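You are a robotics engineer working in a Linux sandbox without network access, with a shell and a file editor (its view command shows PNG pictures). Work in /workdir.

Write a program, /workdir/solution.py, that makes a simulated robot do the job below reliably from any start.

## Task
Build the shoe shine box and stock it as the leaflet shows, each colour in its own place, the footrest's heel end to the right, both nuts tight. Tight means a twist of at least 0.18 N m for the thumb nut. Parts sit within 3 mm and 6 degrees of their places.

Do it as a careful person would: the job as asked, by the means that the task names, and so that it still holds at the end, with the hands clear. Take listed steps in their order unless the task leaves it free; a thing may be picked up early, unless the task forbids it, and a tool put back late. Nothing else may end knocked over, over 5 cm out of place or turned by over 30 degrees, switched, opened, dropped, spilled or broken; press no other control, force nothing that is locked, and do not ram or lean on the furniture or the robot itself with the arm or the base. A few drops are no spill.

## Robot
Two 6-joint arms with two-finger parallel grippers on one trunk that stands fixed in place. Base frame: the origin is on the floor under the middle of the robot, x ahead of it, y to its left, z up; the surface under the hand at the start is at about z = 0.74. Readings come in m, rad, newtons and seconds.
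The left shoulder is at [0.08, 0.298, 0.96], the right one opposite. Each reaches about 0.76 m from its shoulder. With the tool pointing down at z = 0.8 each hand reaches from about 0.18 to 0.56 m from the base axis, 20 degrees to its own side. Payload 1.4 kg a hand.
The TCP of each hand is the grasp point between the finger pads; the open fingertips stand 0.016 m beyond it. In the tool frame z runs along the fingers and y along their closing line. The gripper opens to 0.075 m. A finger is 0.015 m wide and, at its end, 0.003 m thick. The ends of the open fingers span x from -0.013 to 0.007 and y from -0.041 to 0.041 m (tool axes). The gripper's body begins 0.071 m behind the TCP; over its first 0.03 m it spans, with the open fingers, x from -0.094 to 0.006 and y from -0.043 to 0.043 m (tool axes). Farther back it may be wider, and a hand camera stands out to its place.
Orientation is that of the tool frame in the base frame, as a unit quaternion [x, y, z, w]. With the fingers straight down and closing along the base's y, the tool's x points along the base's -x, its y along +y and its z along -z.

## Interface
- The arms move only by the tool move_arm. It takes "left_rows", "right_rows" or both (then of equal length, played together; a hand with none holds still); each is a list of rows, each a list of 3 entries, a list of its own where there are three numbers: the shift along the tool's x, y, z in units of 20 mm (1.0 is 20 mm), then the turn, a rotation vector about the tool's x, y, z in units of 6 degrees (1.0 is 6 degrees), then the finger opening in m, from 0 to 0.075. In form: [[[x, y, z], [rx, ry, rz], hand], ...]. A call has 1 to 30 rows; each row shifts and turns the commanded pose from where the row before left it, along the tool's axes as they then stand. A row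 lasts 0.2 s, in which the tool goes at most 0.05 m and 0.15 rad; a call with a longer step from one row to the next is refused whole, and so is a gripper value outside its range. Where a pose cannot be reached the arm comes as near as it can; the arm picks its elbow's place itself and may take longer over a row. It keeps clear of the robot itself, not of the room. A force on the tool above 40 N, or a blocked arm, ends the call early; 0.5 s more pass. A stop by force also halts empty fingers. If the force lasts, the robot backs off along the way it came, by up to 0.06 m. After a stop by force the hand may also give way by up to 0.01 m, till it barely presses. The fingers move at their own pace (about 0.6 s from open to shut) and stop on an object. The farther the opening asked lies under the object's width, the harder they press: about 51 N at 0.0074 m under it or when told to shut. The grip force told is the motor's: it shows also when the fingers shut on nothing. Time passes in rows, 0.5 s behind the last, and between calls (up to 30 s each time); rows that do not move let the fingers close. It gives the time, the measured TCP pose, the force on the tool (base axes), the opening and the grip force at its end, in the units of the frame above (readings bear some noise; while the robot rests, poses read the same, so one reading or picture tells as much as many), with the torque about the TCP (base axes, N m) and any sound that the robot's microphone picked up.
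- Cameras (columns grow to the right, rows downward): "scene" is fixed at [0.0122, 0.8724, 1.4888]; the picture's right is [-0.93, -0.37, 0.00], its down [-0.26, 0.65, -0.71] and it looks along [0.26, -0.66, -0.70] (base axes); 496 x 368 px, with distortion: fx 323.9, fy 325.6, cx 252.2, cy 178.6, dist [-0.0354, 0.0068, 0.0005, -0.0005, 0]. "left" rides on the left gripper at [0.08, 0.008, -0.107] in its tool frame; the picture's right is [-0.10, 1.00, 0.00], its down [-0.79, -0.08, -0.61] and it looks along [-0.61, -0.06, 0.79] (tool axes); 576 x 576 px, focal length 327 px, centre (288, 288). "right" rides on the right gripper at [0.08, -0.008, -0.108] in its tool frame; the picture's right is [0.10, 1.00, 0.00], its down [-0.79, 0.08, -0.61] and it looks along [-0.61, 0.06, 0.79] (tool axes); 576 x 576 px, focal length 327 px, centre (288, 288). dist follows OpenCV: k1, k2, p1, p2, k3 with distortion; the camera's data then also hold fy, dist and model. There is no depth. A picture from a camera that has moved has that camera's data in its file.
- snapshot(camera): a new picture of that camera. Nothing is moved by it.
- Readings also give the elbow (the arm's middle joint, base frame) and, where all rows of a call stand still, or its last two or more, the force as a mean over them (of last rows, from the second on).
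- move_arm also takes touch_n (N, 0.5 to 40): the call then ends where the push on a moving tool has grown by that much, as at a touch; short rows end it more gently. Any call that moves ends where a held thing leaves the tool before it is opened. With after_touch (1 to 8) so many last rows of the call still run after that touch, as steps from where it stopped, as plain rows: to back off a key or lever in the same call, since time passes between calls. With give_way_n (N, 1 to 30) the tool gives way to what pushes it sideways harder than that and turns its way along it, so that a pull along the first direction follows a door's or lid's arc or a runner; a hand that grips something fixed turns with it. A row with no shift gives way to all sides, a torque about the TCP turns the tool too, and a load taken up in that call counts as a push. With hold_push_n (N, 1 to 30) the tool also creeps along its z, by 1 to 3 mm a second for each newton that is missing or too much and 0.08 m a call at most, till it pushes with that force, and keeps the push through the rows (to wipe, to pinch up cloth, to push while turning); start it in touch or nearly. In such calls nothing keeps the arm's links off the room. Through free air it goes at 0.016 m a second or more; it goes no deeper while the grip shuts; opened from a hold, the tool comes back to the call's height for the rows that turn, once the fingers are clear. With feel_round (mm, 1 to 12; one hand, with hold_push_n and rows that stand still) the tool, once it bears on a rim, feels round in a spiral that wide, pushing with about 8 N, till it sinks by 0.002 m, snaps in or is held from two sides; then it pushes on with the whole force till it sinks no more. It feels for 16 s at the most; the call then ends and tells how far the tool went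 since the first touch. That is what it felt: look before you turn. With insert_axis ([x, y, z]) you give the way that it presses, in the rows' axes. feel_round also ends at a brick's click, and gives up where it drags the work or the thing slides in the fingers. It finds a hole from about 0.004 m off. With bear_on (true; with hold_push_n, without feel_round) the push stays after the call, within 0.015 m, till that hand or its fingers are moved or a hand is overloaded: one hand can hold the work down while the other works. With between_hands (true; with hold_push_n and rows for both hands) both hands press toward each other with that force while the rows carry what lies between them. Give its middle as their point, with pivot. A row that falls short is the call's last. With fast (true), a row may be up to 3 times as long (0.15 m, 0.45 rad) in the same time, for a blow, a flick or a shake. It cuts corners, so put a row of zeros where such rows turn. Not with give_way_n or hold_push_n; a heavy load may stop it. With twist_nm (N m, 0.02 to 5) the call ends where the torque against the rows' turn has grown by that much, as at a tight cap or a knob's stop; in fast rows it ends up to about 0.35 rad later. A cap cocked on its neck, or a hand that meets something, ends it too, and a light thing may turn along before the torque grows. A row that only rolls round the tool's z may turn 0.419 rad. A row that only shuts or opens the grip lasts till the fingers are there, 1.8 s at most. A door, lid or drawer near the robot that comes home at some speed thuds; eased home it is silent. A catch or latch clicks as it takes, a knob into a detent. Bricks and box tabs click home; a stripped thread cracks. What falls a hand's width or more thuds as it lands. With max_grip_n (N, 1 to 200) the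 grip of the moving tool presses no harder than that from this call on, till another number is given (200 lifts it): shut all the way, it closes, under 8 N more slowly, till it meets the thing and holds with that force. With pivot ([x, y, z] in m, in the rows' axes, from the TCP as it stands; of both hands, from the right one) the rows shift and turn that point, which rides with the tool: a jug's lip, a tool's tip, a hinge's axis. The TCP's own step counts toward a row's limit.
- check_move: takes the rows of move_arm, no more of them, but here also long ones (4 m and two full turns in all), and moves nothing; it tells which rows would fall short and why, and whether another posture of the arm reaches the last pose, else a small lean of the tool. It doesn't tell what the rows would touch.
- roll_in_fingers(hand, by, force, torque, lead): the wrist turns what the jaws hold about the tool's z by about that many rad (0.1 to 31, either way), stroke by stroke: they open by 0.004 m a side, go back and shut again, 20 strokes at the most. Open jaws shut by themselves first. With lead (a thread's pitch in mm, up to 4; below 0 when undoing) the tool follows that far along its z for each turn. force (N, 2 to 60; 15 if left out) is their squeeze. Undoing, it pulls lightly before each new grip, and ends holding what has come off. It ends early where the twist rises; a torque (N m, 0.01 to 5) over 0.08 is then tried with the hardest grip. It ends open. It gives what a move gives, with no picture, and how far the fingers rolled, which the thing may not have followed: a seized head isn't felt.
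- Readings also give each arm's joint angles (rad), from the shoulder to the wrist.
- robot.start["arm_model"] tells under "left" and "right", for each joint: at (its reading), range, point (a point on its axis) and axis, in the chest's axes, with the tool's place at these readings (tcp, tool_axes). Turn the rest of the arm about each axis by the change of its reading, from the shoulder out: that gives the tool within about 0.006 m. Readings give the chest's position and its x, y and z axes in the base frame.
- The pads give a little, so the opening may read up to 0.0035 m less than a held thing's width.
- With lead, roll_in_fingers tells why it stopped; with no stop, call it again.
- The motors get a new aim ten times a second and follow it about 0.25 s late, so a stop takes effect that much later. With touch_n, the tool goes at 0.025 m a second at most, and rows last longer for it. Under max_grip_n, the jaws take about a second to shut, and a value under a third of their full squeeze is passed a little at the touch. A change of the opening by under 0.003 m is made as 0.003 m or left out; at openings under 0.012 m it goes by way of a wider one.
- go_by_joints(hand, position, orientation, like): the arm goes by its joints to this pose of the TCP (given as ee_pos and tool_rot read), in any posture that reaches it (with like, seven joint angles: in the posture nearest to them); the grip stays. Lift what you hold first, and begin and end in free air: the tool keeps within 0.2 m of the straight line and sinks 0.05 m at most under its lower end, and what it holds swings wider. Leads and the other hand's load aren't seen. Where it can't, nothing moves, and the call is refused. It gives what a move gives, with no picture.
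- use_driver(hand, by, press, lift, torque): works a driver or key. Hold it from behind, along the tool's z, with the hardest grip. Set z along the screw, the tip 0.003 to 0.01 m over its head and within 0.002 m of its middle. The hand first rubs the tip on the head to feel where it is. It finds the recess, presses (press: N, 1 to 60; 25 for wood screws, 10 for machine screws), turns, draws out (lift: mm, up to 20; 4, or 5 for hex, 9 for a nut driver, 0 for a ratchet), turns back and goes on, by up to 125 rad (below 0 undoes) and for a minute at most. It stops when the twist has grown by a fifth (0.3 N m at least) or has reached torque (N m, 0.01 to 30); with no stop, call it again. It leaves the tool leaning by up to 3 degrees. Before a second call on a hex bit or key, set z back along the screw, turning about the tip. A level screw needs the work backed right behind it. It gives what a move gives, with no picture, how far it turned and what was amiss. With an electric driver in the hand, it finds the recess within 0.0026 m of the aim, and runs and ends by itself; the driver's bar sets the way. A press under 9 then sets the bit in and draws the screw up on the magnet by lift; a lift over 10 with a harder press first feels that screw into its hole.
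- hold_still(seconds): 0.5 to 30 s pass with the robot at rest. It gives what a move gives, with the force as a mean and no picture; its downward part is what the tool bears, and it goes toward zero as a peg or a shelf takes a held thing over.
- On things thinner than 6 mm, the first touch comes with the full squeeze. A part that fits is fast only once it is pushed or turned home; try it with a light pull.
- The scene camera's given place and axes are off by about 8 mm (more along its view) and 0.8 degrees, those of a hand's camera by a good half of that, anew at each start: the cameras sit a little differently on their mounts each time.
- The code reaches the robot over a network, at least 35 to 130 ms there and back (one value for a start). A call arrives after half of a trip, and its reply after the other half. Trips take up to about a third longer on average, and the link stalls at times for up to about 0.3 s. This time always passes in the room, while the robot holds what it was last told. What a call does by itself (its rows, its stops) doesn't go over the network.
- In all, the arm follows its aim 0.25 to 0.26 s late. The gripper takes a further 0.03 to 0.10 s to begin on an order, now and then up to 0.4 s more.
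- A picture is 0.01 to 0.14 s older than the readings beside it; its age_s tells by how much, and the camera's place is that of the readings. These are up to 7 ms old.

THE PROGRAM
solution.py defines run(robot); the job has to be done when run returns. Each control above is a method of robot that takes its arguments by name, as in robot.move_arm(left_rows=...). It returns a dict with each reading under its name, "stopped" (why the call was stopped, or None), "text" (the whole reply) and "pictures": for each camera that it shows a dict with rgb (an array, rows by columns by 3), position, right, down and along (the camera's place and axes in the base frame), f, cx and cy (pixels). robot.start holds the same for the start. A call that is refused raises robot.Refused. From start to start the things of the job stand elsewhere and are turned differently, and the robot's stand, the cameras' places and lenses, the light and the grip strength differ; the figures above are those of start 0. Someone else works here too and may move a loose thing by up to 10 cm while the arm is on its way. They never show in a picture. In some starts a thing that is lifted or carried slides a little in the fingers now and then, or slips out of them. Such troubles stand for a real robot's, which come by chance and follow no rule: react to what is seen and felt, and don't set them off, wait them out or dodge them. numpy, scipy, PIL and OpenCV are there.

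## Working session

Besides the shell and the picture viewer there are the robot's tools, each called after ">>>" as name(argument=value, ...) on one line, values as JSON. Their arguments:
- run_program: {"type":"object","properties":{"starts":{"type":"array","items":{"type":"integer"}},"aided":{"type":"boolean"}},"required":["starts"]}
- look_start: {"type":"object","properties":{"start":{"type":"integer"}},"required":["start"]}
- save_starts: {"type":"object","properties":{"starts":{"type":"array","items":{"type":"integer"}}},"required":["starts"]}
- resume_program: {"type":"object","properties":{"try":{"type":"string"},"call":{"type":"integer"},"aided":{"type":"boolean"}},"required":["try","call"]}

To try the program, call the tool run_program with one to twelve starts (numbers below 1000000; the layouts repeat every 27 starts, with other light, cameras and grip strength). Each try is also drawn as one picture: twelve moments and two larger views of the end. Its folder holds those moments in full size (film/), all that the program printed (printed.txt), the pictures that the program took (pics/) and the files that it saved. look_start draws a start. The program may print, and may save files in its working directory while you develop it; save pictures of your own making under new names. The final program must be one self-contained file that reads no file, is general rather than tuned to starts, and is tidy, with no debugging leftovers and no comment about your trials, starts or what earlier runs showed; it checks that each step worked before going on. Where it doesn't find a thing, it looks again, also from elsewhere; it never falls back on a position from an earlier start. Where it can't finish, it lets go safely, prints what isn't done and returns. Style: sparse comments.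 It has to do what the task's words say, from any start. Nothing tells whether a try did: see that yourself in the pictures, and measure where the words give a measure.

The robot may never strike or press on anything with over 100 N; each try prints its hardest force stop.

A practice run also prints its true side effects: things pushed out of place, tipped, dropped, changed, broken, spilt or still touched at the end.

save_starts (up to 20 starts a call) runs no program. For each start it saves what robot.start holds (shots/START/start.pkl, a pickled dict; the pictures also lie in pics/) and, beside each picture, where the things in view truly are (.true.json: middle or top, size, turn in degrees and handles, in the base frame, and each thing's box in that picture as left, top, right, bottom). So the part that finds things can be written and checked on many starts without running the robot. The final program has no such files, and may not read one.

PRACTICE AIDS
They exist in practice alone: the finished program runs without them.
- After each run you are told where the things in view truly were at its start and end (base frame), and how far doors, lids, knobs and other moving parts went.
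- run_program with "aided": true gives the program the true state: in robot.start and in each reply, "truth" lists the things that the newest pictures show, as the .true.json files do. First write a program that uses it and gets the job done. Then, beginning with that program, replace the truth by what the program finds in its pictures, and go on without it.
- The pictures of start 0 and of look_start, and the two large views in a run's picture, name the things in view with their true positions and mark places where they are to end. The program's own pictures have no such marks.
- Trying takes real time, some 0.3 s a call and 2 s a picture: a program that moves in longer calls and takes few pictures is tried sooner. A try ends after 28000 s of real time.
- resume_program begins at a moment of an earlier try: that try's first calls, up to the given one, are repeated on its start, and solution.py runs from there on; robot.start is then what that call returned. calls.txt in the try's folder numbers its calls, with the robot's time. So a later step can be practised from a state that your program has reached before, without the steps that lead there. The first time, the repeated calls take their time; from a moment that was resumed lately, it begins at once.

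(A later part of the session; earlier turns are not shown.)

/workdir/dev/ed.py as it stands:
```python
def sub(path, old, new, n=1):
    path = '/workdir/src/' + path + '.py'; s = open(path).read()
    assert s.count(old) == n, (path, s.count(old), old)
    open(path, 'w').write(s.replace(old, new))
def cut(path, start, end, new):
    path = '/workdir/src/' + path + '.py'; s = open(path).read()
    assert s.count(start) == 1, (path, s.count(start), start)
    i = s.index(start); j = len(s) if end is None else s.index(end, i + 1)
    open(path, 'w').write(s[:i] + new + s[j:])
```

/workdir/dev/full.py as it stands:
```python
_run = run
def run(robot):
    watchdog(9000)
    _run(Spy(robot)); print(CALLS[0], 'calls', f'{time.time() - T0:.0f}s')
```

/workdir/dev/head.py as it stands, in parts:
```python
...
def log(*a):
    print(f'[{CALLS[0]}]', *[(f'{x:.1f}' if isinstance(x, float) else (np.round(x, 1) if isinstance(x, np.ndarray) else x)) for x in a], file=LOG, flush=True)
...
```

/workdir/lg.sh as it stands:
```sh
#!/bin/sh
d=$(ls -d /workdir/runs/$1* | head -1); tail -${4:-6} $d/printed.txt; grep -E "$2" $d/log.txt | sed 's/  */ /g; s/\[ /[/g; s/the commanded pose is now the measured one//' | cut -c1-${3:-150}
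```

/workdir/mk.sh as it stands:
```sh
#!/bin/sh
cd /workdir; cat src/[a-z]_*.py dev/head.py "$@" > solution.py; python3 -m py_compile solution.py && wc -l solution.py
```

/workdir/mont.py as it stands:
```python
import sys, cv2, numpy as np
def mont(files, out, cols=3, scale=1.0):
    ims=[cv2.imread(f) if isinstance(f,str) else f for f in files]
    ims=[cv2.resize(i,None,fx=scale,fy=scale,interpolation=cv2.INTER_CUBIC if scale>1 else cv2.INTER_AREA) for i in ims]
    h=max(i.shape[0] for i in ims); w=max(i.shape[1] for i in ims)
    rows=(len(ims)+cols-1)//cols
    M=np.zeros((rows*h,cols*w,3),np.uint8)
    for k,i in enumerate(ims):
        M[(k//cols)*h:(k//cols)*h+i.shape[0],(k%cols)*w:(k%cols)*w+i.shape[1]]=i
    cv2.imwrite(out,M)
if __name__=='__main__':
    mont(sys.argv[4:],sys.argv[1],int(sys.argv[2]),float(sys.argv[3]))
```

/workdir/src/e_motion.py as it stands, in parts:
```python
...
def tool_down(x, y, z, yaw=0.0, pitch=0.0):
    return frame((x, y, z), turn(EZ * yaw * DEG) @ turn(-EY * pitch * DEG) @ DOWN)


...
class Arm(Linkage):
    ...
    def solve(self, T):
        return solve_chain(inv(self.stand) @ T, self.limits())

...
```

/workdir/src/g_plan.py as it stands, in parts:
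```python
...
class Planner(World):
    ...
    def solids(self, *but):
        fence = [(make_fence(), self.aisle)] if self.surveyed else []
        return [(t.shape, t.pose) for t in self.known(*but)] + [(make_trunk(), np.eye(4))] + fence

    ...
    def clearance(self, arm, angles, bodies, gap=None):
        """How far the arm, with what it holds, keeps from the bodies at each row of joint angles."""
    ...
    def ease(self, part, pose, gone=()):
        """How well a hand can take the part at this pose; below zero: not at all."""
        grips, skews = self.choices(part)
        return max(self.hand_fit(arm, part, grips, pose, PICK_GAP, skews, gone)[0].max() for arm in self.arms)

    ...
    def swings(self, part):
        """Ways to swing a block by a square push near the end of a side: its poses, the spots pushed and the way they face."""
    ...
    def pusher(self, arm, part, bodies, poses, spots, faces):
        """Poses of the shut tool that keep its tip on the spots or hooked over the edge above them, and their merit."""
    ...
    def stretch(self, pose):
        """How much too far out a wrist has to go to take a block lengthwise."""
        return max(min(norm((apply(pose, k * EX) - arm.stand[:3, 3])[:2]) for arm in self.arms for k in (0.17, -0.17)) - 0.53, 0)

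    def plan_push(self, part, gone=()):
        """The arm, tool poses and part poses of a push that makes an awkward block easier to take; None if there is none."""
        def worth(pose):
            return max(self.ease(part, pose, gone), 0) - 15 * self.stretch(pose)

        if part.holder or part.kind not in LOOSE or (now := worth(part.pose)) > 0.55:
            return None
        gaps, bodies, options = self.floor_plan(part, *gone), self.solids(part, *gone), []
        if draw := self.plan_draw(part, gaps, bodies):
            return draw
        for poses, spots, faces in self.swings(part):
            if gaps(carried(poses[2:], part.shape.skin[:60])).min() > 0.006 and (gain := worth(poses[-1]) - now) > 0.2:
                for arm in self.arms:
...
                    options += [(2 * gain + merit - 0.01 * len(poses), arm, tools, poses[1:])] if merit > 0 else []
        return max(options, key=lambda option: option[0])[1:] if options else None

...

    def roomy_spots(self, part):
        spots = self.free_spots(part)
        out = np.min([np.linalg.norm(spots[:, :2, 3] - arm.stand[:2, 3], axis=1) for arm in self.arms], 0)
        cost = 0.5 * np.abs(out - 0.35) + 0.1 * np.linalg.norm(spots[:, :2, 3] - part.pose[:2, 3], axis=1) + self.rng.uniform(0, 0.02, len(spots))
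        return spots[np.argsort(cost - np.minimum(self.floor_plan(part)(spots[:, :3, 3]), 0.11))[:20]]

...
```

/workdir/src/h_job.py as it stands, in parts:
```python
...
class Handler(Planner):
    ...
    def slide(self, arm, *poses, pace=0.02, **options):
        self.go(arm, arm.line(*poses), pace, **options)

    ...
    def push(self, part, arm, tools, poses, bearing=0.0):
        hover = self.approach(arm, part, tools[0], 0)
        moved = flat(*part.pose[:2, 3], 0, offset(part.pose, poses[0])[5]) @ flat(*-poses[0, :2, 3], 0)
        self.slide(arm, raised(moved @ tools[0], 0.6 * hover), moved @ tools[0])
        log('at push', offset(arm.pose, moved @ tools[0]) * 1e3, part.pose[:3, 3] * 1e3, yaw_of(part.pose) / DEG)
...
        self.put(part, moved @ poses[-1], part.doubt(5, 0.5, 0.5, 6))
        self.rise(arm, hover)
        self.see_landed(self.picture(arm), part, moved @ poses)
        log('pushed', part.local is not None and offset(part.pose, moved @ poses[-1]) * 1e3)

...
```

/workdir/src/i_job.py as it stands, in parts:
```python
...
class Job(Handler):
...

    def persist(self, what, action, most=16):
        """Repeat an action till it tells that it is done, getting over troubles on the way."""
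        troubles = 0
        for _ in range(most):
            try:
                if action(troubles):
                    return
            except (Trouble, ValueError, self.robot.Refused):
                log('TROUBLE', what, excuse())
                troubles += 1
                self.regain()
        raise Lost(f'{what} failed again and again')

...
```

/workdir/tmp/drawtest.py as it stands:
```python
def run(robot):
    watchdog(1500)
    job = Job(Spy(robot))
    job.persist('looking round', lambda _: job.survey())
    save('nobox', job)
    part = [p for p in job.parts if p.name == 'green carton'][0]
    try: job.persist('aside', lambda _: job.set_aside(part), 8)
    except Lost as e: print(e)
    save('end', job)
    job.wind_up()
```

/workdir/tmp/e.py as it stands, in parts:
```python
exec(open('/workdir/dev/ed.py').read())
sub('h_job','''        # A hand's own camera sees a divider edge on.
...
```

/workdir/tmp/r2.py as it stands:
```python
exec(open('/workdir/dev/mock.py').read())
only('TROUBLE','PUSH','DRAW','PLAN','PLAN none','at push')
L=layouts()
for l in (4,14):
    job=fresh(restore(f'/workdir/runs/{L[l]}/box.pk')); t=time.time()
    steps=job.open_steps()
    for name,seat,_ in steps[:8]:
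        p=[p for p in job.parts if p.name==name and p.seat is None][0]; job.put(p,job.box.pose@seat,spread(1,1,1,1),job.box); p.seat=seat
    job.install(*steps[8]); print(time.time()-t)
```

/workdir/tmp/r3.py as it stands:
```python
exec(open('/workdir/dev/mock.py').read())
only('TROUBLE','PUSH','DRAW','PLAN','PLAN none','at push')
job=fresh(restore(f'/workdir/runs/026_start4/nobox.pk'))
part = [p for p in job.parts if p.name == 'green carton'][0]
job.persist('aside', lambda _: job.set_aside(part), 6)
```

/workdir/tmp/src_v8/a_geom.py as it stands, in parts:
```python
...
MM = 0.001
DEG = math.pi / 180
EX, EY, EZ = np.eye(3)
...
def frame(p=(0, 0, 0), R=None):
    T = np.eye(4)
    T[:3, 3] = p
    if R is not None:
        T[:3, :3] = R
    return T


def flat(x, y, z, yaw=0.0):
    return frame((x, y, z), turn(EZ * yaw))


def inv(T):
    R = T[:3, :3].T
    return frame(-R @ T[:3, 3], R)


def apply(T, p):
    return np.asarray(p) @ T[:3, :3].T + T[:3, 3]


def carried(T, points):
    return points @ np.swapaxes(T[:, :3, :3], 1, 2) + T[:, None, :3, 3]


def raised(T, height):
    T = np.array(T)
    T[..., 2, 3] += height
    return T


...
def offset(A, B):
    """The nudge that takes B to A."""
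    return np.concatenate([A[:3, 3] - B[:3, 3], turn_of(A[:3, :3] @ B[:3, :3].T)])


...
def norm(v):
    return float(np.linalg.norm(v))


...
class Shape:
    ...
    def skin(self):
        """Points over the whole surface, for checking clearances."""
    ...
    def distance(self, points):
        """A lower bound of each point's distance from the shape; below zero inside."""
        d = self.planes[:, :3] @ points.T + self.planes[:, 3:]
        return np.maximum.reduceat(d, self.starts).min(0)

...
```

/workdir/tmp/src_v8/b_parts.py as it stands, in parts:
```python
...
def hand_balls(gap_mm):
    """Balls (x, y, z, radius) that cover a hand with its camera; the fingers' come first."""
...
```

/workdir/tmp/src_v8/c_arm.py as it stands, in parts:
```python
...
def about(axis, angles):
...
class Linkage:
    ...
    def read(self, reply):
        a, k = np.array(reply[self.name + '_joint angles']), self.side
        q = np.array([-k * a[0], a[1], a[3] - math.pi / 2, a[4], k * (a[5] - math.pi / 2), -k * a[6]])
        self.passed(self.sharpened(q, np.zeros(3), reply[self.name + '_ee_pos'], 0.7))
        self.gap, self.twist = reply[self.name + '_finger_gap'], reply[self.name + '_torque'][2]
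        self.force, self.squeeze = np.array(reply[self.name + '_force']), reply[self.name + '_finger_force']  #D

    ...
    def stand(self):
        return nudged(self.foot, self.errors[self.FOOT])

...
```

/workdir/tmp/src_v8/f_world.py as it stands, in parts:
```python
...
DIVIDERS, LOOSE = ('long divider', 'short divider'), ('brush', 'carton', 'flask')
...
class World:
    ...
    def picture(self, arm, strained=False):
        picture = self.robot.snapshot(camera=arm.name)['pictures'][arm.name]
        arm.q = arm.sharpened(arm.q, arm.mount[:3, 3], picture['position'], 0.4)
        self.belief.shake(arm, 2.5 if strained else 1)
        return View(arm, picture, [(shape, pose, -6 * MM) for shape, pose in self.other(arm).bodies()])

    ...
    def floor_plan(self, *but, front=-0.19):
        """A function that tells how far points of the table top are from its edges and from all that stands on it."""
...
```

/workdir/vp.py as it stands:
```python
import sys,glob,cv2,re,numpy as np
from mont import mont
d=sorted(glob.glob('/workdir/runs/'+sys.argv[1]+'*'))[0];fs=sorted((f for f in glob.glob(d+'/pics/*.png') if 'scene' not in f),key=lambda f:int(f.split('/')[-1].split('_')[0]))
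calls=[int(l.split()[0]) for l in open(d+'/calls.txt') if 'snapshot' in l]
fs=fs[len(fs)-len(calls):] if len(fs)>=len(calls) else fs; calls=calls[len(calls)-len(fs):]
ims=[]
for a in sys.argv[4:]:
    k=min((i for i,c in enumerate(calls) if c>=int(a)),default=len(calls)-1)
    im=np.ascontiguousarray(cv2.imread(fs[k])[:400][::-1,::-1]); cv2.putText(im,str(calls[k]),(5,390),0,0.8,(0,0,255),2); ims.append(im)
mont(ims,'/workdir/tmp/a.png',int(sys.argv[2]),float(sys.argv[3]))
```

>>> run_program(starts=[4,31,14])

```text
start 4: the program ran to its end; ended at 214 s after 92 calls; force stops 0; side effects: none; picture: runs/033_start4/film.png
truly, at the start (base frame, m): shine box middle [0.567, 0.048, 0.76], turned -86.0 degrees; long divider middle [0.512, 0.472, 0.761], turned 179.0 degrees; short divider middle [0.436, 0.428, 0.761], turned -91.0 degrees; upright middle [0.54, 0.377, 0.814], turned -91.0 degrees; short divider middle [0.586, 0.426, 0.761], turned -91.0 degrees; upright middle [0.625, 0.375, 0.814], turned -91.0 degrees; footrest middle [0.509, 0.297, 0.767], turned -1.0 degrees; cream jar middle [0.428, -0.324, 0.767], turned -131.0 degrees; cream jar middle [0.443, -0.186, 0.767], turned -8.0 degrees; cream jar middle [0.426, -0.394, 0.767], turned -81.0 degrees; cream jar middle [0.429, -0.254, 0.767], turned -56.0 degrees; dauber middle [0.36, -0.338, 0.785], turned 89.0 degrees; dauber middle [0.375, -0.173, 0.783], turned 108.0 degrees; shine brush middle [0.517, -0.291, 0.768], turned -1.0 degrees; shine brush middle [0.516, -0.379, 0.768], turned -1.0 degrees; shine brush middle [0.574, -0.215, 0.768], turned 1.0 degrees
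truly, at the end (base frame, m): shine box middle [0.567, 0.048, 0.76], turned -86.0 degrees; long divider middle [0.512, 0.472, 0.761], turned 179.0 degrees; short divider middle [0.436, 0.428, 0.761], turned -91.0 degrees; upright middle [0.54, 0.377, 0.814], turned -91.0 degrees; short divider middle [0.586, 0.426, 0.761], turned -91.0 degrees; upright middle [0.625, 0.375, 0.814], turned -91.0 degrees; footrest middle [0.509, 0.297, 0.767], turned -1.0 degrees; cream jar middle [0.428, -0.324, 0.767], turned -131.0 degrees; cream jar middle [0.443, -0.186, 0.767], turned -8.0 degrees; cream jar middle [0.426, -0.394, 0.767], turned -81.0 degrees; cream jar middle [0.429, -0.254, 0.767], turned -56.0 degrees; dauber middle [0.36, -0.338, 0.785], turned 89.0 degrees; dauber middle [0.375, -0.173, 0.783], turned 108.0 degrees; shine brush middle [0.517, -0.291, 0.768], turned -1.0 degrees; shine brush middle [0.516, -0.379, 0.768], turned -1.0 degrees; shine brush middle [0.574, -0.215, 0.768], turned 1.0 degrees

start 31: the program ran to its end; ended at 224 s after 92 calls; force stops 0; side effects: none; picture: runs/033_start31/film.png
truly, at the start (base frame, m): shine box middle [0.567, 0.048, 0.76], turned -86.0 degrees; long divider middle [0.512, 0.472, 0.761], turned 179.0 degrees; short divider middle [0.436, 0.428, 0.761], turned -91.0 degrees; upright middle [0.54, 0.377, 0.814], turned -91.0 degrees; short divider middle [0.586, 0.426, 0.761], turned -91.0 degrees; upright middle [0.625, 0.375, 0.814], turned -91.0 degrees; footrest middle [0.509, 0.297, 0.767], turned -1.0 degrees; cream jar middle [0.428, -0.324, 0.767], turned -131.0 degrees; cream jar middle [0.443, -0.186, 0.767], turned -8.0 degrees; cream jar middle [0.426, -0.394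, 0.767], turned -81.0 degrees; cream jar middle [0.429, -0.254, 0.767], turned -56.0 degrees; dauber middle [0.36, -0.338, 0.785], turned 89.0 degrees; dauber middle [0.375, -0.173, 0.783], turned 108.0 degrees; shine brush middle [0.517, -0.291, 0.768], turned -1.0 degrees; shine brush middle [0.516, -0.379, 0.768], turned -1.0 degrees; shine brush middle [0.574, -0.215, 0.768], turned 1.0 degrees
truly, at the end (base frame, m): shine box middle [0.567, 0.048, 0.76], turned -86.0 degrees; long divider middle [0.512, 0.472, 0.761], turned 179.0 degrees; short divider middle [0.436, 0.428, 0.761], turned -91.0 degrees; upright middle [0.54, 0.377, 0.814], turned -91.0 degrees; short divider middle [0.586, 0.426, 0.761], turned -91.0 degrees; upright middle [0.625, 0.375, 0.814], turned -91.0 degrees; footrest middle [0.509, 0.297, 0.767], turned -1.0 degrees; cream jar middle [0.428, -0.324, 0.767], turned -131.0 degrees; cream jar middle [0.443, -0.186, 0.767], turned -8.0 degrees; cream jar middle [0.426, -0.394, 0.767], turned -81.0 degrees; cream jar middle [0.429, -0.254, 0.767], turned -56.0 degrees; dauber middle [0.36, -0.338, 0.785], turned 89.0 degrees; dauber middle [0.375, -0.173, 0.783], turned 108.0 degrees; shine brush middle [0.517, -0.291, 0.768], turned -1.0 degrees; shine brush middle [0.516, -0.379, 0.768], turned -1.0 degrees; shine brush middle [0.574, -0.215, 0.768], turned 1.0 degrees
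aside failed again and again

start 14: the program ran to its end; ended at 179 s after 74 calls; force stops 0; side effects: none; picture: runs/033_start14/film.png
truly, at the start (base frame, m): shine box middle [0.595, -0.071, 0.76], turned -96.0 degrees; long divider middle [0.55, 0.397, 0.761], turned -176.0 degrees; short divider middle [0.478, 0.348, 0.761], turned -86.0 degrees; upright middle [0.586, 0.304, 0.814], turned -86.0 degrees; short divider middle [0.628, 0.357, 0.761], turned -86.0 degrees; upright middle [0.671, 0.31, 0.814], turned -86.0 degrees; footrest middle [0.547, 0.21, 0.767], turned 2.0 degrees; cream jar middle [0.444, -0.425, 0.767], turned -133.0 degrees; cream jar middle [0.452, -0.285, 0.767], turned -108.0 degrees; cream jar middle [0.44, -0.495, 0.767], turned -83.0 degrees; cream jar middle [0.448, -0.355, 0.767], turned -58.0 degrees; dauber middle [0.376, -0.436, 0.785], turned 87.0 degrees; dauber middle [0.382, -0.336, 0.785], turned 87.0 degrees; shine brush middle [0.535, -0.395, 0.768], turned -3.0 degrees; shine brush middle [0.53, -0.483, 0.768], turned -3.0 degrees; shine brush middle [0.54, -0.307, 0.768], turned -3.0 degrees
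truly, at the end (base frame, m): shine box middle [0.595, -0.071, 0.76], turned -96.0 degrees; long divider middle [0.55, 0.397, 0.761], turned -176.0 degrees; short divider middle [0.478, 0.348, 0.761], turned -86.0 degrees; upright middle [0.586, 0.304, 0.814], turned -86.0 degrees; short divider middle [0.628, 0.357, 0.761], turned -86.0 degrees; upright middle [0.671, 0.31, 0.814], turned -86.0 degrees; footrest middle [0.547, 0.21, 0.767], turned 2.0 degrees; cream jar middle [0.444, -0.425, 0.767], turned -133.0 degrees; cream jar middle [0.452, -0.285, 0.767], turned -108.0 degrees; cream jar middle [0.44, -0.495, 0.767], turned -83.0 degrees; cream jar middle [0.448, -0.355, 0.767], turned -58.0 degrees; dauber middle [0.376, -0.436, 0.785], turned 87.0 degrees; dauber middle [0.382, -0.336, 0.785], turned 87.0 degrees; shine brush middle [0.535, -0.395, 0.768], turned -3.0 degrees; shine brush middle [0.53, -0.483, 0.768], turned -3.0 degrees; shine brush middle [0.54, -0.307, 0.768], turned -3.0 degrees
```

```bash
cd /workdir; for s in 4 31 14; do echo == $s; grep -h -E "PUSH|push|PLAN|TROUBLE|said|in hand" runs/033_start$s/log.txt | cut -c1-190; done
```

```text
== 4
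[38] PUSH (2.3,) green carton right [ 804.7 -197.3  812.2] [  8.   87.9 -55.7 -13.8 -15.3  74.7] [-14.1 -33.1   0.    0.    0.    0. ]
[43] at push [  1.    1.    6.6   2.9 -13.4   0.9] [ 817.7 -201.4  741.8] 71.8
[46] pushed [  8.1  16.6  -0.    4.4  14.  -10.3]
[46] PUSH (2.3,) green carton right [ 805.3 -237.4  811.2] [  8.6  91.4 -61.8  -8.7  -2.3 -89.2] [-52.   49.9   0.    0.    0.    0. ]
[50] at push [  0.7   0.1   5.4  -0.4 -11.4  -1.5] [ 807.3 -205.4  742.3] 71.9
[53] pushed [ 35.3 -39.   -0.6  -2.9  -5.9 -87.1]
[53] PUSH (2.3,) green carton right [ 790.8 -178.9  810.7] [ 13.9  88.1 -54.8 -12.3  -5.5 -88. ] [-31.7 -17.    0.    0.    0.    0. ]
[56] at push [  1.6   1.3   4.1   3.4 -16.3  -1.1] [ 785.9 -186.8  740.9] 67.6
[59] pushed [16.1  3.2  0.7 -1.1  5.7 34. ]
[59] PUSH () green carton right [ 789.3 -244.6  807.1] [  8.3  86.6 -59.5   1.9  -3.1 -78.4] [ -37.4   31.6    0.     0.     0.  -690.9]
[62] at push [ 1.1  1.1  3.6 -2.2 -9.   5. ] [ 766.8 -186.8  742.7] 72.5
[65] pushed [ 13.2 -22.3  -1.5   4.3   0.7 235.8]
[65] PUSH () green carton right [ 742.4 -232.7  805. ] [  7.7  75.1 -48.4  19.6   6.1 -86.3] [  -9.3   10.8    0.    -0.     0.  -197.4]
[68] at push [ 0.1  0.   5.7  0.3 -4.5  0. ] [ 737.3 -172.1  738.9] 46.9
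[71] pushed [  3.1  -9.9  -0.1 -13.1  -3.9  78.8]
[71] PUSH () green carton right [ 716.  -123.6  782.9] [ 21.8  76.1 -38.   -0.9 -14.1 -69.7] [  11.1  -18.2    0.    -0.     0.  -296.1]
[74] at push [ 0.6 -0.2  1.3  0.4  1.3 -0.3] [ 731.1 -171.4  738.3] 39.9
[77] pushed [ -3.    7.2   3.8  11.6  -7.4 -40.4]
[77] PLAN green carton 0.6 right [-33.    0.   59.2] 48.0 49.0 (0, 0) [400. 200. 740.] False
[84] in hand [-1.   0.2  0.2  5.2 -6.3  6.1]
== 31
[38] PUSH (2.3,) green carton right [ 803.2 -201.9  812.2] [  7.7  87.6 -55.  -14.  -15.3  74.8] [-14.2 -33.1   0.    0.    0.    0. ]
[43] at push [ 0.6  1.   5.1  0.1 -5.  -0.9] [ 816.7 -205.8  742.3] 71.4
[46] pushed [ 7.6 14.3 -0.1  1.7 -4.6 -5.1]
[46] PUSH (2.3,) green carton right [ 795.9 -219.3  812.2] [  2.4  87.7 -54.9 -14.8   3.2  69. ] [ -8.9 -34.9   0.    0.    0.    0. ]
[49] at push [ 0.1  1.5  4.1  2.3 -3.9  2.3] [ 807.9 -217.8  741.5] 71.6
[52] pushed [ 5.1 19.  -0.4  0.6  1.3  4.4]
[52] PUSH (2.3,) green carton right [ 797.  -252.7  811.2] [  7.6  87.6 -53.8 -12.8  -2.3 -89.1] [-51.   50.8   0.    0.    0.    0. ]
[56] at push [ 1.   0.7  3.6 -0.2 -7.4  1.8] [ 801.7 -227.5  740.5] 72.0
[59] pushed [ 23.  -27.4  -1.2   1.5  14.6 -66.6]
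[59] PUSH (2.3,) green carton right [ 776.4 -192.1  812.9] [  8.4  82.2 -55.1   4.9 -13.5  78. ] [-31.9 -16.7   0.    0.    0.    0. ]
[63] at push [ 1.   1.7  5.   0.3 -6.9  3.6] [ 770.6 -197.6  741.4] 69.2
[66] pushed [21.2  5.8  0.4 -1.9 -8.9 81.7]
[66] PUSH () green carton right [ 781.4 -244.8  806.5] [  6.3  81.4 -48.8  -8.1 -20.1  53.5] [ -30.6   17.6    0.    -0.    -0.  -493.5]
[69] at push [ 1.1  0.5  3.9  1.4 -8.3 -0.7] [ 758.  -203.4  740.5] 73.8
[72] pushed [ 14.6 -12.9   0.1   4.3  -2.6 247.4]
[72] PUSH () green carton right [ 750.9 -254.7  804. ] [ 10.1  78.7 -48.5   6.7 -12.1 -71.3] [ -11.6    8.3    0.    -0.    -0.  -197.4]
[75] at push [ 0.8  0.7  1.2 -3.7 -3.8 -0.8] [ 739.  -191.7  739. ] 59.7
[78] pushed [  8.8 -13.7  -0.2   0.8  10.6  97.3]
[78] PUSH () green carton right [ 710.4 -155.5  783.3] [ 14.7  68.5 -21.8 -10.5   6.2 -84.2] [  22.6  -27.1    0.    -0.    -0.  -493.5]
[81] at push [-0.7 -1.7  0.1 -1.4  2.2 -2.7] [ 736.9 -194.7  738.1] 54.1
[84] pushed [-0.8  6.5  0.4  5.2 -1.5  1.3]
[84] PUSH () green carton right [ 748.4 -254.2  805.4] [  3.   74.5 -44.2   6.1  -7.6  50.3] [  -6.4   20.3    0.    -0.    -0.  -296.1]
[88] at push [-0.3 -0.7  0.9  0.1  5.3 -2.1] [ 758.1 -214.6  739.4] 25.9
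[91] pushed [ -0.7 -10.9  -0.   -1.3  -0.1  53.7]
== 14
[38] PUSH (2.3,) green carton right [ 798.9 -368.2  812. ] [ -1.1  85.3 -53.   -7.2  -3.5 -88.8] [-35.9   3.    0.    0.    0.    0. ]
[43] at push [ 0.3 -1.3  6.9 -1.8 -8.2 -1.1] [ 804.4 -362.9  738.7] 20.8
[46] pushed [ 26.3  -1.4   0.5  12.2  -2.  -47.4]
[46] PUSH (2.3,) green carton right [ 789.6 -366.9  814.8] [ -5.8  80.6 -52.4   3.5 -12.2  76.7] [-35.9   2.9   0.    0.    0.    0. ]
[50] at push [-0.6 -0.8  1.4  1.   2.2 -1.7] [ 793.2 -359.1  739. ] 18.3
[53] pushed [24.7 -3.1  1.1 -9.1 -1.6 -9.2]
[53] PUSH () green carton right [ 762.6 -399.6  806.7] [ -8.8  73.7 -37.9  -6.5  -8.2  48.9] [  -3.5   21.     0.     0.    -0.  -296.1]
[56] at push [-1.2  0.2  0.2 -0.6  7.2  0.3] [ 781.9 -359.2  740.6] 17.8
[59] pushed [ 1.5 -5.9 -0.2  3.4 -5.3 95.1]
[59] PLAN green carton 0.3 right [-7.1  0.  51.8] 48.0 62.0 (0, -5) [ 420. -180.  740.] False
[66] in hand [ -1.   -0.5   0.3 -17.7 -36.1  -4.8]
```

```bash
cd /workdir && cat > tmp/e1.py <<'E'
exec(open('/workdir/dev/ed.py').read())
sub('h_job','''        self.slide(arm, *moved @ tools[1:], moved @ tools[-2], pace=0.008, learn=False, bearing=bearing)
''','''        if bearing:
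            self.slide(arm, raised(moved @ tools[0], -0.004), pace=0.003, learn=False, bearing=bearing)
            log('pushing down', offset(arm.pose, moved @ tools[0]) * 1e3, arm.force)
            self.picture(arm, True)  #X
        self.slide(arm, *moved @ tools[1:], moved @ tools[-2], pace=0.008, learn=False, bearing=bearing)
        log('push end', offset(arm.pose, moved @ tools[-2]) * 1e3, arm.force)
        self.picture(arm, True)  #X
''')
E
python3 tmp/e1.py; sed -i 's/job.set_aside(part), 8)/job.set_aside(part), 10)/' tmp/drawtest.py; ./mk.sh tmp/drawtest.py
```

```text
2865 solution.py
```

>>> run_program(starts=[4,31,14])

```text
start 4: the program ran to its end; ended at 300 s after 140 calls; force stops 0; side effects: none; picture: runs/034_start4/film.png
truly, at the start (base frame, m): shine box middle [0.567, 0.048, 0.76], turned -86.0 degrees; long divider middle [0.512, 0.472, 0.761], turned 179.0 degrees; short divider middle [0.436, 0.428, 0.761], turned -91.0 degrees; upright middle [0.54, 0.377, 0.814], turned -91.0 degrees; short divider middle [0.586, 0.426, 0.761], turned -91.0 degrees; upright middle [0.625, 0.375, 0.814], turned -91.0 degrees; footrest middle [0.509, 0.297, 0.767], turned -1.0 degrees; cream jar middle [0.428, -0.324, 0.767], turned -131.0 degrees; cream jar middle [0.443, -0.186, 0.767], turned -8.0 degrees; cream jar middle [0.426, -0.394, 0.767], turned -81.0 degrees; cream jar middle [0.429, -0.254, 0.767], turned -56.0 degrees; dauber middle [0.36, -0.338, 0.785], turned 89.0 degrees; dauber middle [0.375, -0.173, 0.783], turned 108.0 degrees; shine brush middle [0.517, -0.291, 0.768], turned -1.0 degrees; shine brush middle [0.516, -0.379, 0.768], turned -1.0 degrees; shine brush middle [0.574, -0.215, 0.768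], turned 1.0 degrees
truly, at the end (base frame, m): shine box middle [0.567, 0.048, 0.76], turned -86.0 degrees; long divider middle [0.512, 0.472, 0.761], turned 179.0 degrees; short divider middle [0.436, 0.428, 0.761], turned -91.0 degrees; upright middle [0.54, 0.377, 0.814], turned -91.0 degrees; short divider middle [0.586, 0.426, 0.761], turned -91.0 degrees; upright middle [0.625, 0.375, 0.814], turned -91.0 degrees; footrest middle [0.509, 0.297, 0.767], turned -1.0 degrees; cream jar middle [0.428, -0.324, 0.767], turned -131.0 degrees; cream jar middle [0.443, -0.186, 0.767], turned -8.0 degrees; cream jar middle [0.426, -0.394, 0.767], turned -81.0 degrees; cream jar middle [0.429, -0.254, 0.767], turned -56.0 degrees; dauber middle [0.36, -0.338, 0.785], turned 89.0 degrees; dauber middle [0.375, -0.173, 0.783], turned 108.0 degrees; shine brush middle [0.517, -0.291, 0.768], turned -1.0 degrees; shine brush middle [0.516, -0.379, 0.768], turned -1.0 degrees; shine brush middle [0.574, -0.215, 0.768], turned 1.0 degrees
aside failed again and again

start 31: the program ran to its end; ended at 264 s after 121 calls; force stops 0; side effects: none; picture: runs/034_start31/film.png
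truly, at the start (base frame, m): shine box middle [0.567, 0.048, 0.76], turned -86.0 degrees; long divider middle [0.512, 0.472, 0.761], turned 179.0 degrees; short divider middle [0.436, 0.428, 0.761], turned -91.0 degrees; upright middle [0.54, 0.377, 0.814], turned -91.0 degrees; short divider middle [0.586, 0.426, 0.761], turned -91.0 degrees; upright middle [0.625, 0.375, 0.814], turned -91.0 degrees; footrest middle [0.509, 0.297, 0.767], turned -1.0 degrees; cream jar middle [0.428, -0.324, 0.767], turned -131.0 degrees; cream jar middle [0.443, -0.186, 0.767], turned -8.0 degrees; cream jar middle [0.426, -0.394, 0.767], turned -81.0 degrees; cream jar middle [0.429, -0.254, 0.767], turned -56.0 degrees; dauber middle [0.36, -0.338, 0.785], turned 89.0 degrees; dauber middle [0.375, -0.173, 0.783], turned 108.0 degrees; shine brush middle [0.517, -0.291, 0.768], turned -1.0 degrees; shine brush middle [0.516, -0.379, 0.768], turned -1.0 degrees; shine brush middle [0.574, -0.215, 0.768], turned 1.0 degrees
truly, at the end (base frame, m): shine box middle [0.567, 0.048, 0.76], turned -86.0 degrees; long divider middle [0.512, 0.472, 0.761], turned 179.0 degrees; short divider middle [0.436, 0.428, 0.761], turned -91.0 degrees; upright middle [0.54, 0.377, 0.814], turned -91.0 degrees; short divider middle [0.586, 0.426, 0.761], turned -91.0 degrees; upright middle [0.625, 0.375, 0.814], turned -91.0 degrees; footrest middle [0.509, 0.297, 0.767], turned -1.0 degrees; cream jar middle [0.428, -0.324, 0.767], turned -131.0 degrees; cream jar middle [0.443, -0.186, 0.767], turned -8.0 degrees; cream jar middle [0.426, -0.394, 0.767], turned -81.0 degrees; cream jar middle [0.429, -0.254, 0.767], turned -56.0 degrees; dauber middle [0.36, -0.338, 0.785], turned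 89.0 degrees; dauber middle [0.375, -0.173, 0.783], turned 108.0 degrees; shine brush middle [0.517, -0.291, 0.768], turned -1.0 degrees; shine brush middle [0.516, -0.379, 0.768], turned -1.0 degrees; shine brush middle [0.574, -0.215, 0.768], turned 1.0 degrees
aside failed again and again

start 14: the program ran to its end; ended at 259 s after 110 calls; force stops 0; side effects: none; picture: runs/034_start14/film.png
truly, at the start (base frame, m): shine box middle [0.595, -0.071, 0.76], turned -96.0 degrees; long divider middle [0.55, 0.397, 0.761], turned -176.0 degrees; short divider middle [0.478, 0.348, 0.761], turned -86.0 degrees; upright middle [0.586, 0.304, 0.814], turned -86.0 degrees; short divider middle [0.628, 0.357, 0.761], turned -86.0 degrees; upright middle [0.671, 0.31, 0.814], turned -86.0 degrees; footrest middle [0.547, 0.21, 0.767], turned 2.0 degrees; cream jar middle [0.444, -0.425, 0.767], turned -133.0 degrees; cream jar middle [0.452, -0.285, 0.767], turned -108.0 degrees; cream jar middle [0.44, -0.495, 0.767], turned -83.0 degrees; cream jar middle [0.448, -0.355, 0.767], turned -58.0 degrees; dauber middle [0.376, -0.436, 0.785], turned 87.0 degrees; dauber middle [0.382, -0.336, 0.785], turned 87.0 degrees; shine brush middle [0.535, -0.395, 0.768], turned -3.0 degrees; shine brush middle [0.53, -0.483, 0.768], turned -3.0 degrees; shine brush middle [0.54, -0.307, 0.768], turned -3.0 degrees
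truly, at the end (base frame, m): shine box middle [0.595, -0.071, 0.76], turned -96.0 degrees; long divider middle [0.55, 0.397, 0.761], turned -176.0 degrees; short divider middle [0.478, 0.348, 0.761], turned -86.0 degrees; upright middle [0.586, 0.304, 0.814], turned -86.0 degrees; short divider middle [0.628, 0.357, 0.761], turned -86.0 degrees; upright middle [0.671, 0.31, 0.814], turned -86.0 degrees; footrest middle [0.547, 0.21, 0.767], turned 2.0 degrees; cream jar middle [0.444, -0.425, 0.767], turned -133.0 degrees; cream jar middle [0.452, -0.285, 0.767], turned -108.0 degrees; cream jar middle [0.44, -0.495, 0.767], turned -83.0 degrees; cream jar middle [0.448, -0.355, 0.767], turned -58.0 degrees; dauber middle [0.376, -0.436, 0.785], turned 87.0 degrees; dauber middle [0.382, -0.336, 0.785], turned 87.0 degrees; shine brush middle [0.535, -0.395, 0.768], turned -3.0 degrees; shine brush middle [0.53, -0.483, 0.768], turned -3.0 degrees; shine brush middle [0.54, -0.307, 0.768], turned -3.0 degrees
```

```bash
cd /workdir; for s in 4 31 14; do echo == $s; grep -h -E "PUSH|push|PLAN|TROUBLE|said|in hand" runs/034_start$s/log.txt | sed 's/green carton right//' | cut -c1-150 | head -24; done
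```

```text
== 4
[39] PUSH (2.3,)  [ 804.1 -197.4  811.3] [  8.2  88.2 -55.3 -11.4  12.9 -94.9] [-14.1 -33.1   0.    0.    0.    0. ]
[44] at push [-0.6  0.3  5.6 -0.6 -8.1 -0.1] [ 815.7 -199.9  741. ] 71.4
[45] pushing down [  1.2   0.8   1.1   6.1 -21.4  -1.3] [-3.9 -0.3  3.3]
[47] push end [ -0.6   6.4  -2.2   5.3 -12.   16.9] [-0.5 -0.3  0.9]
[50] pushed [13.  21.2 -0.1  3.6  5.9 23.8]
[50] PUSH (2.3,)  [ 800.3 -203.5  812.3] [  7.5  86.2 -54.6  -9.9 -14.9  75.5] [-11.4 -34.2   0.    0.    0.    0. ]
[54] at push [ 0.4  0.2  3.8  1.7 -7.6 -0.1] [ 813.1 -206.4  740.7] 73.7
[55] pushing down [  2.1   0.4   2.    3.1 -24.3   0.2] [1.9 0.  1.8]
[57] push end [ -0.6   7.9  -1.1   6.3 -20.8  15.7] [0.4 0.  2.5]
[60] pushed [ 9.5 25.1  0.1  4.9  7.5 -8.3]
[60] PUSH (2.3,)  [ 797.4 -207.3  812.3] [  7.2  84.3 -50.5 -12.1 -14.9  75.4] [ -8.5 -35.    0.    0.    0.    0. ]
[63] at push [  1.5  -0.8   2.   -0.4 -10.1  -3.2] [ 810.  -211.4  740.3] 73.9
[64] pushing down [  1.8  -0.8   1.2   1.8 -22.6  -3.3] [ 4.6 -0.4  1.2]
[66] push end [ -0.4   7.6  -1.5   7.2 -15.6  19.9] [2.3 0.5 1.8]
[69] pushed [  7.7  27.6  -0.9  -7.  -14.8  -6.2]
[69] PUSH (2.3,)  [ 806.  -229.5  810.4] [  5.3  87.3 -52.9 -12.6  14.8 -95.7] [-51.9  49.9   0.    0.    0.    0. ]
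[73] at push [-0.2 -0.   2.7 -0.6 -0.4  0.3] [ 806.2 -211.1  739.3] 74.0
[74] pushing down [  1.1   0.3   1.    2.8 -15.6  -0.2] [-0.8  0.   3. ]
[76] push end [  0.5   0.2  -1.7   3.7 -12.6  -3.2] [-1.9  0.   2.4]
[79] pushed [ 32.6 -31.2   0.5   1.9  15.1 108.8]
[79] PUSH (2.3,)  [ 785.5 -213.1  813.8] [  6.   82.4 -55.6   4.8 -11.   76.3] [-61.3  37.8   0.    0.    0.    0. ]
[83] at push [  2.1   0.5   3.    2.5 -17.1  -1.9] [ 782.4 -182.9  740.9] 81.7
[84] pushing down [  3.    0.5   2.1   3.8 -23.8  -2.3] [-3.4  0.2  2.8]
[86] push end [ -9.5  -2.5 -20.  -16.9  47.   -7. ] [-3.7 -0.7  2.1]
== 31
[39] PUSH (2.3,)  [ 802.3 -205.6  812. ] [  7.4  87.9 -55.5 -13.8 -15.3  74.8] [-14.4 -33.    0.    0.    0.    0. ]
[44] at push [  1.7  -0.    7.    0.6 -10.3  -2.3] [ 814.8 -208.7  742.1] 71.0
[45] pushing down [  2.3   0.1   2.6   1.2 -22.1  -0.2] [0.4 0.1 1.3]
[47] push end [  0.6   6.5  -1.7   5.1 -16.2  13. ] [0.8 0.4 1.3]
[50] pushed [ 8.2 16.1  0.3  6.4 12.6  8.5]
[50] PUSH (2.3,)  [ 802.2 -245.   811.4] [  8.1  91.1 -61.3  -8.9  -2.3 -89.1] [-51.5  50.4   0.    0.    0.    0. ]
[54] at push [  1.4   0.3   6.2   1.6 -11.2  -2.9] [ 804.1 -214.1  742.2] 72.1
[55] pushing down [  2.2   0.1   3.2   2.8 -21.8  -2.5] [ 0.9 -0.5  2.8]
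[57] push end [  0.7  -5.5  -2.2   4.6 -13.2 -15.7] [ 0.1 -0.1  0.6]
[60] pushed [ 29.8 -35.1  -1.1  -2.8  -3.5 -13.9]
[60] PUSH (2.3,)  [ 779.9 -195.3  811.1] [ 12.6  83.3 -48.5  -9.8  -4.3 -88. ] [-30.2 -19.5   0.    0.    0.    0. ]
[63] at push [ 0.1  1.   1.8 -0.8  1.3 -0.4] [ 779.6 -195.8  739.1] 71.6
[64] pushing down [  1.3   0.8   0.6   3.  -13.9  -0.5] [-2.2 -0.5  2.6]
[66] push end [  1.1   4.2  -0.8   2.8 -14.9  11.9] [ 0.7 -0.1  1.2]
[69] pushed [19.8  9.9 -0.1 -0.5  3.8 23.1]
[69] PUSH ()  [ 790.2 -241.7  806.4] [  6.4  85.9 -58.3  -3.2 -20.1  53.5] [ -30.2   18.3    0.     0.     0.  -493.5]
[73] at push [  3.2   1.2  10.1  -1.  -21.    1. ] [ 771.8 -205.1  741.1] 77.0
[74] push end [  0.8  -1.    5.3   3.  -10.9  -1.2] [-2.8 -0.5  0.1]
[77] pushed [ 15.9  -9.3   0.5  -0.7 -10.8 216.6]
[77] PUSH ()  [ 769.1 -254.1  804.5] [  7.6  81.5 -54.1   8.6  -2.2 -78.5] [ -17.    12.9    0.     0.     0.  -296.1]
[80] at push [  2.3   0.9   5.5  -0.2 -11.8   2.4] [ 751.7 -188.8  740. ] 62.1
[81] push end [  2.2  -0.5   6.6  -4.1 -13.7   0.9] [ 3.   1.4 -0.3]
[84] pushed [ 15.3 -18.5  -1.3   0.3  11.  156.9]
[84] PUSH ()  [ 758.3 -251.6  803. ] [  8.   76.8 -44.1   3.2  -2.3 -78.4] [ -15.3   14.9    0.     0.     0.  -296.1]
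== 14
[39] PUSH (2.3,)  [ 799.1 -366.9  812.2] [ -1.   85.2 -53.2  -7.   -3.4 -88.7] [-35.9   2.9   0.    0.    0.    0. ]
[44] at push [-0.6  0.7  1.4  0.1  4.3  2. ] [ 804.7 -361.9  738.6] 21.1
[45] pushing down [ 0.3  0.7 -2.7  5.6 -3.1 -0.4] [-0.3 -0.2  2.3]
[47] push end [  0.3  -0.8  -2.1   2.2 -18.8  -2.2] [-0.2 -0.7  1.7]
[50] pushed [ 21.9  -1.7  -0.7  19.3   1.8 -69.5]
[50] PUSH (2.3,)  [ 785.4 -366.4  813.7] [ -5.7  78.5 -48.3   1.5 -12.2  76.9] [-35.9   2.9   0.    0.    0.    0. ]
[54] at push [-0.3  1.5  0.3  1.9 -0.6  0.4] [ 790.6 -360.7  738.7] 17.1
[55] pushing down [ 0.7  0.8 -2.   0.6 -7.5  0.3] [-4.9  1.   2.5]
[57] push end [  2.7   0.7  -1.2  -2.5 -20.7   0.2] [-2.3 -0.1  1.4]
[60] pushed [ 19.7  -2.7   0.7   0.    4.3 -29. ]
[60] PUSH ()  [ 754.9 -399.3  805.3] [ -3.8  76.1 -46.2   1.2 -21.4  11.7] [  -2.5   21.2    0.    -0.    -0.  -296.1]
[63] at push [-1.1 -0.1  1.4  0.4 -2.9 -0.1] [ 773.3 -358.9  738.4] 15.5
[64] push end [ 1.8  1.   3.6 -4.6 -6.7  1.3] [ 2.1 -0.1  0.7]
[67] pushed [  2.1  -5.    0.1  -5.9  -3.3 193. ]
[67] PUSH ()  [ 750.8 -379.4  806.6] [ -4.6  76.3 -51.7  11.8  -9.9   6.7] [  -1.    14.2    0.    -0.    -0.  -197.4]
[70] at push [ 0.6  0.7  0.1  0.2 -5.3 -0. ] [ 771.1 -342.4  739.3] 9.5
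[71] push end [-0.3  0.5  0.8 -1.2 -0.9  3.2] [ 5.6 -0.1 -0.9]
[74] pushed [-0.6 -5.4 -0.1  3.1 -7.4 73.1]
[74] PLAN green carton 0.8 right [-6.6  0.  46.5] 48.0 56.0 (0, 0) [ 420. -120.  740.] False
[81] TROUBLE aside the green carton was missed
[92] PLAN green carton 0.8 right [-18.6   0.   46.5] 48.0 56.0 (0, 0) [ 420. -140.  740.] False
[99] in hand [ -1.3   0.4   2.1  12.4 -13.8   5. ]
```

```bash
cd /workdir && python3 vp.py 034_start4 3 0.8 46 48 50 75 77 87 2>&1 | tail -1; ls runs/034_start4/film | head -20
```

```text
00_0s.png
01_22s.png
02_39s.png
03_65s.png
04_83s.png
05_113s.png
06_140s.png
07_162s.png
08_192s.png
09_233s.png
10_261s.png
11_300s.png
```

View /workdir/tmp/a.png

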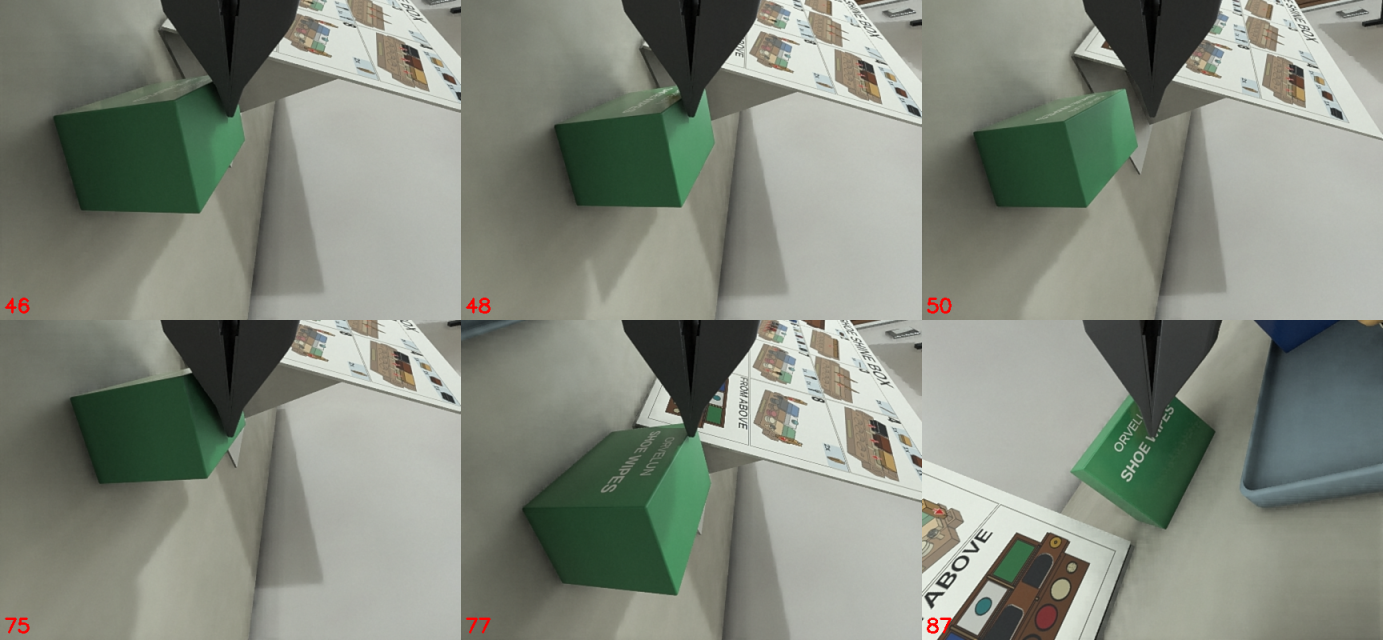

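```bash
cd /workdir && export OMP_NUM_THREADS=1 OPENBLAS_NUM_THREADS=1 && cat > tmp/e1.py <<'E'
exec(open('/workdir/dev/ed.py').read())
sub('h_job','''        if bearing:
            self.slide(arm, raised(moved @ tools[0], -0.004), pace=0.003, learn=False, bearing=bearing)
            log('pushing down', offset(arm.pose, moved @ tools[0]) * 1e3, arm.force)
            self.picture(arm, True)  #X
''','')
sub('h_job','''        self.picture(arm, True)  #X
''','')
cut('g_plan','    def plan_push(self, part, gone=()):','    def roomy_spots(self, part):','''    def farness(self, part, pose):
        return min(norm((apply(pose, part.shape.middle) - arm.stand[:3, 3])[:2]) for arm in self.arms)

    def plan_push(self, part, gone=()):
        """The arm, tool poses and part poses of a push that makes an awkward block easier to take; None if there is none."""
        def worth(pose):
            return max(self.ease(part, pose, gone), 0) - 15 * self.stretch(pose)

        if part.holder or part.kind not in LOOSE or (now := worth(part.pose)) > 0.55:
            return None
        gaps, bodies, far, options = self.floor_plan(part, *gone), self.solids(part, *gone), self.farness(part, part.pose), []
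        for poses, spots, faces in self.swings(part):
            if self.farness(part, poses[-1]) > max(far, 0.745) or gaps(carried(poses[2:], part.shape.skin[:60])).min() <= 0.006:
                continue
            if (gain := worth(poses[-1]) - now) > 0.2:
                for arm in self.arms:
                    merit, tools = self.pusher(arm, part, bodies, poses, spots, faces)
                    options += [(2 * gain + merit - 0.01 * len(poses), arm, tools, poses[1:])] if merit > 0 else []
        if far > 0.725 and not options:
            options = [draw for arm in self.arms if (draw := self.drawer(arm, part, bodies, gaps))]
        return max(options, key=lambda option: option[0])[1:] if options else None

    def drawer(self, arm, part, bodies, gaps):
        """The best push in which the tip bears on the top of a block too far off to get behind, and draws it closer."""
        centre, half = apply(part.pose, part.shape.middle), np.ptp(apply(part.pose, part.shape.skin)[:, 2]) / 2
        heading, balls, options = math.atan2(*(centre - arm.stand[:3, 3])[1::-1]), hand_balls(0), []
        hands = np.array([tool_down(0, 0, 0, heading / DEG + yaw, tilt) @ flat(0, 0, 0, roll * DEG)
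                          for yaw in (-15, 0, 15) for tilt in (60, 66, 70, 73) for roll in (0, -70, 70, -90, 90)])
        tips = balls[balls[:, 2] > -0.002]
        points = carried(hands, tips[:, :3]) - tips[:, 3:] * EZ
        hands[:, :3, 3] = half * EZ - points[np.arange(len(hands)), points[..., 2].argmin(1)]

        def inside(points):
            return -part.shape.distance(apply(inv(part.pose), points))

        spots = centre + MM * np.array([(x, y, 0) for x in range(-30, 31, 3) for y in range(-30, 31, 3)])
        for angle in range(-70, 71, 5):
            way = -about(2, heading + angle * DEG)[:, 0]
            moves = np.array([frame(0.011 * k * way) for k in (0, 0, 1, 2, 3, 3)])
            # The tip slips over the top, and must not come so near its edge that the block tips over.
            safe = np.minimum(inside(spots + 0.033 * way), inside(spots) - 0.009)
            if (ok := safe > 0.002).any() and gaps(carried(moves[2:] @ part.pose, part.shape.skin[:60])).min() > 0.006:
                tools = np.array([moves @ frame(spot) @ hands[:, None] for spot in spots[ok]])
                room = arm.solve(tools)[1].min(2)
                merit = (room > 0.03) * (math.cos(angle * DEG) + 15 * np.minimum(safe[ok, None], 0.009) + np.minimum(room, 0.15))
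                options += [(merit[i, k], tools[i, k], moves[1:4] @ part.pose) for k, i in enumerate(merit.argmax(0)) if merit[i, k] > 0]
        for merit, tools, poses in sorted(options, key=lambda option: -option[0]):
            if self.clearance(arm, arm.solve(tools[1::3])[0], bodies, 0).min() > 0.015:
                return merit, arm, tools, poses, 2 + 2 * part.weight

''')
sub('i_job','def persist(self, what, action, most=16):','def persist(self, what, action, most=24):')
E
python3 tmp/e1.py; ./mk.sh dev/full.py; time timeout 250 python3 tmp/r3.py 2>/dev/null | cut -c1-220 | grep -v "at push" | head;  timeout 250 python3 tmp/r2.py 2>&1 | grep -v "at push" | cut -c1-220 | tail -20
```

```text
2856 solution.py
PUSH (2.8,) green carton right [ 808.6 -241.2  811.4] [  4.   89.4 -57.7  -9.6  16.3 -96. ] [-17.2  13.7   0.    0.    0.    0. ]
PUSH (2.8,) green carton right [ 794.6 -206.3  811.4] [ 11.3  87.4 -53.5 -12.7  -3.4 -88.5] [-21.   -6.6   0.    0.    0.    0. ]
PUSH () green carton right [ 802.1 -254.3  805.9] [  4.8  87.1 -55.   -8.6   8.9 -83.5] [ -13.     5.9    0.     0.    -0.  -197.4]
PUSH () green carton right [ 779.8 -246.6  807.2] [  8.3  81.3 -48.6  -3.5  -3.1 -78.1] [ -25.4   24.6    0.    -0.    -0.  -493.6]
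PUSH () green carton right [ 734.  -130.2  784.1] [ 18.4  77.2 -40.5  -0.5  -3.9 -76.8] [   6.1  -12.9    0.    -0.     0.  -197.4]
PLAN green carton 0.3 right [-33.    0.   63.2] 48.0 49.0 (0, -5) [400. 180. 740.] False
PUSH (2.8,) green carton right [ 807.8 -231.3  810.7] [  4.8  89.8 -56.  -15.2 -13.3  94. ] [-21.6  -4.2   0.    0.    0.    0. ]
PUSH (2.8,) green carton right [ 798.2 -206.9  812.2] [  7.1  86.4 -55.7  -4.5 -14.9  96.7] [-21.2  -6.    0.    0.    0.    0. ]
PUSH () green carton right [ 792.2 -269.7  807.2] [  3.   83.9 -54.7   1.5 -18.1  89.8] [ -43.8   44.2    0.    -0.    -0.  -888.4]
PLAN green carton 1.1 right [-18.    0.   47.2] 48.0 49.0 (0, 0) [ 520. -220.  744.] False
PLAN green carton 2.0 right [ 1.  -0.  49.9] 48.0 7.0 (0, 0) False False
17.221912384033203
PUSH () green carton right [ 787.3 -404.4  803.9] [ -8.7  81.9 -49.   -9.5  -8.7  48.2] [  -4.6   20.8    0.     0.    -0.  -296.1]
PLAN green carton 0.4 right [-34.1   0.   51.8] 48.0 62.0 (0, 0) [ 540. -380.  744.] False
PLAN green carton 2.0 right [-1.   0.  49.9] 48.0 7.0 (0, 0) False False
2.645275831222534
real	0m12.767s
user	0m12.394s
sys	0m0.182s
```

```bash
cd /workdir && export OMP_NUM_THREADS=1 OPENBLAS_NUM_THREADS=1 && cat par.sh; timeout 560 ./par.sh dev/mock.py 024_start4 030_start81 030_start92 031_start94 2>&1 | cut -c1-200 | tail -20; ./mk.sh dev/full.py; rm -rf tmp/src_v8; cp -r src tmp/src_v8; df -h /workdir | tail -1
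```

```text
#!/bin/bash
# par.sh script args... : splits the args over two processes
export OMP_NUM_THREADS=1 OPENBLAS_NUM_THREADS=1; s=$1; shift; n=$(( ($#+1)/2 ))
(timeout 560 python3 $s "${@:1:$n}" > /workdir/tmp/o1 2>&1 & timeout 560 python3 $s "${@:$((n+1))}" > /workdir/tmp/o2 2>&1; wait); cat /workdir/tmp/o1 /workdir/tmp/o2
024_start4
stroke left 19 0.0
stroke right 19 0.0
513 calls 858 s 25 cpu
030_start81
stroke left 19 0.0
stroke left 19 0.0
501 calls 863 s 24 cpu
030_start92
stroke left 19 0.0
stroke right 19 0.0
529 calls 902 s 26 cpu
031_start94
stroke left 19 0.0
stroke right 19 0.0
555 calls 914 s 19 cpu
2856 solution.py
/dev/vda        252G   16G   66G  19% /
```

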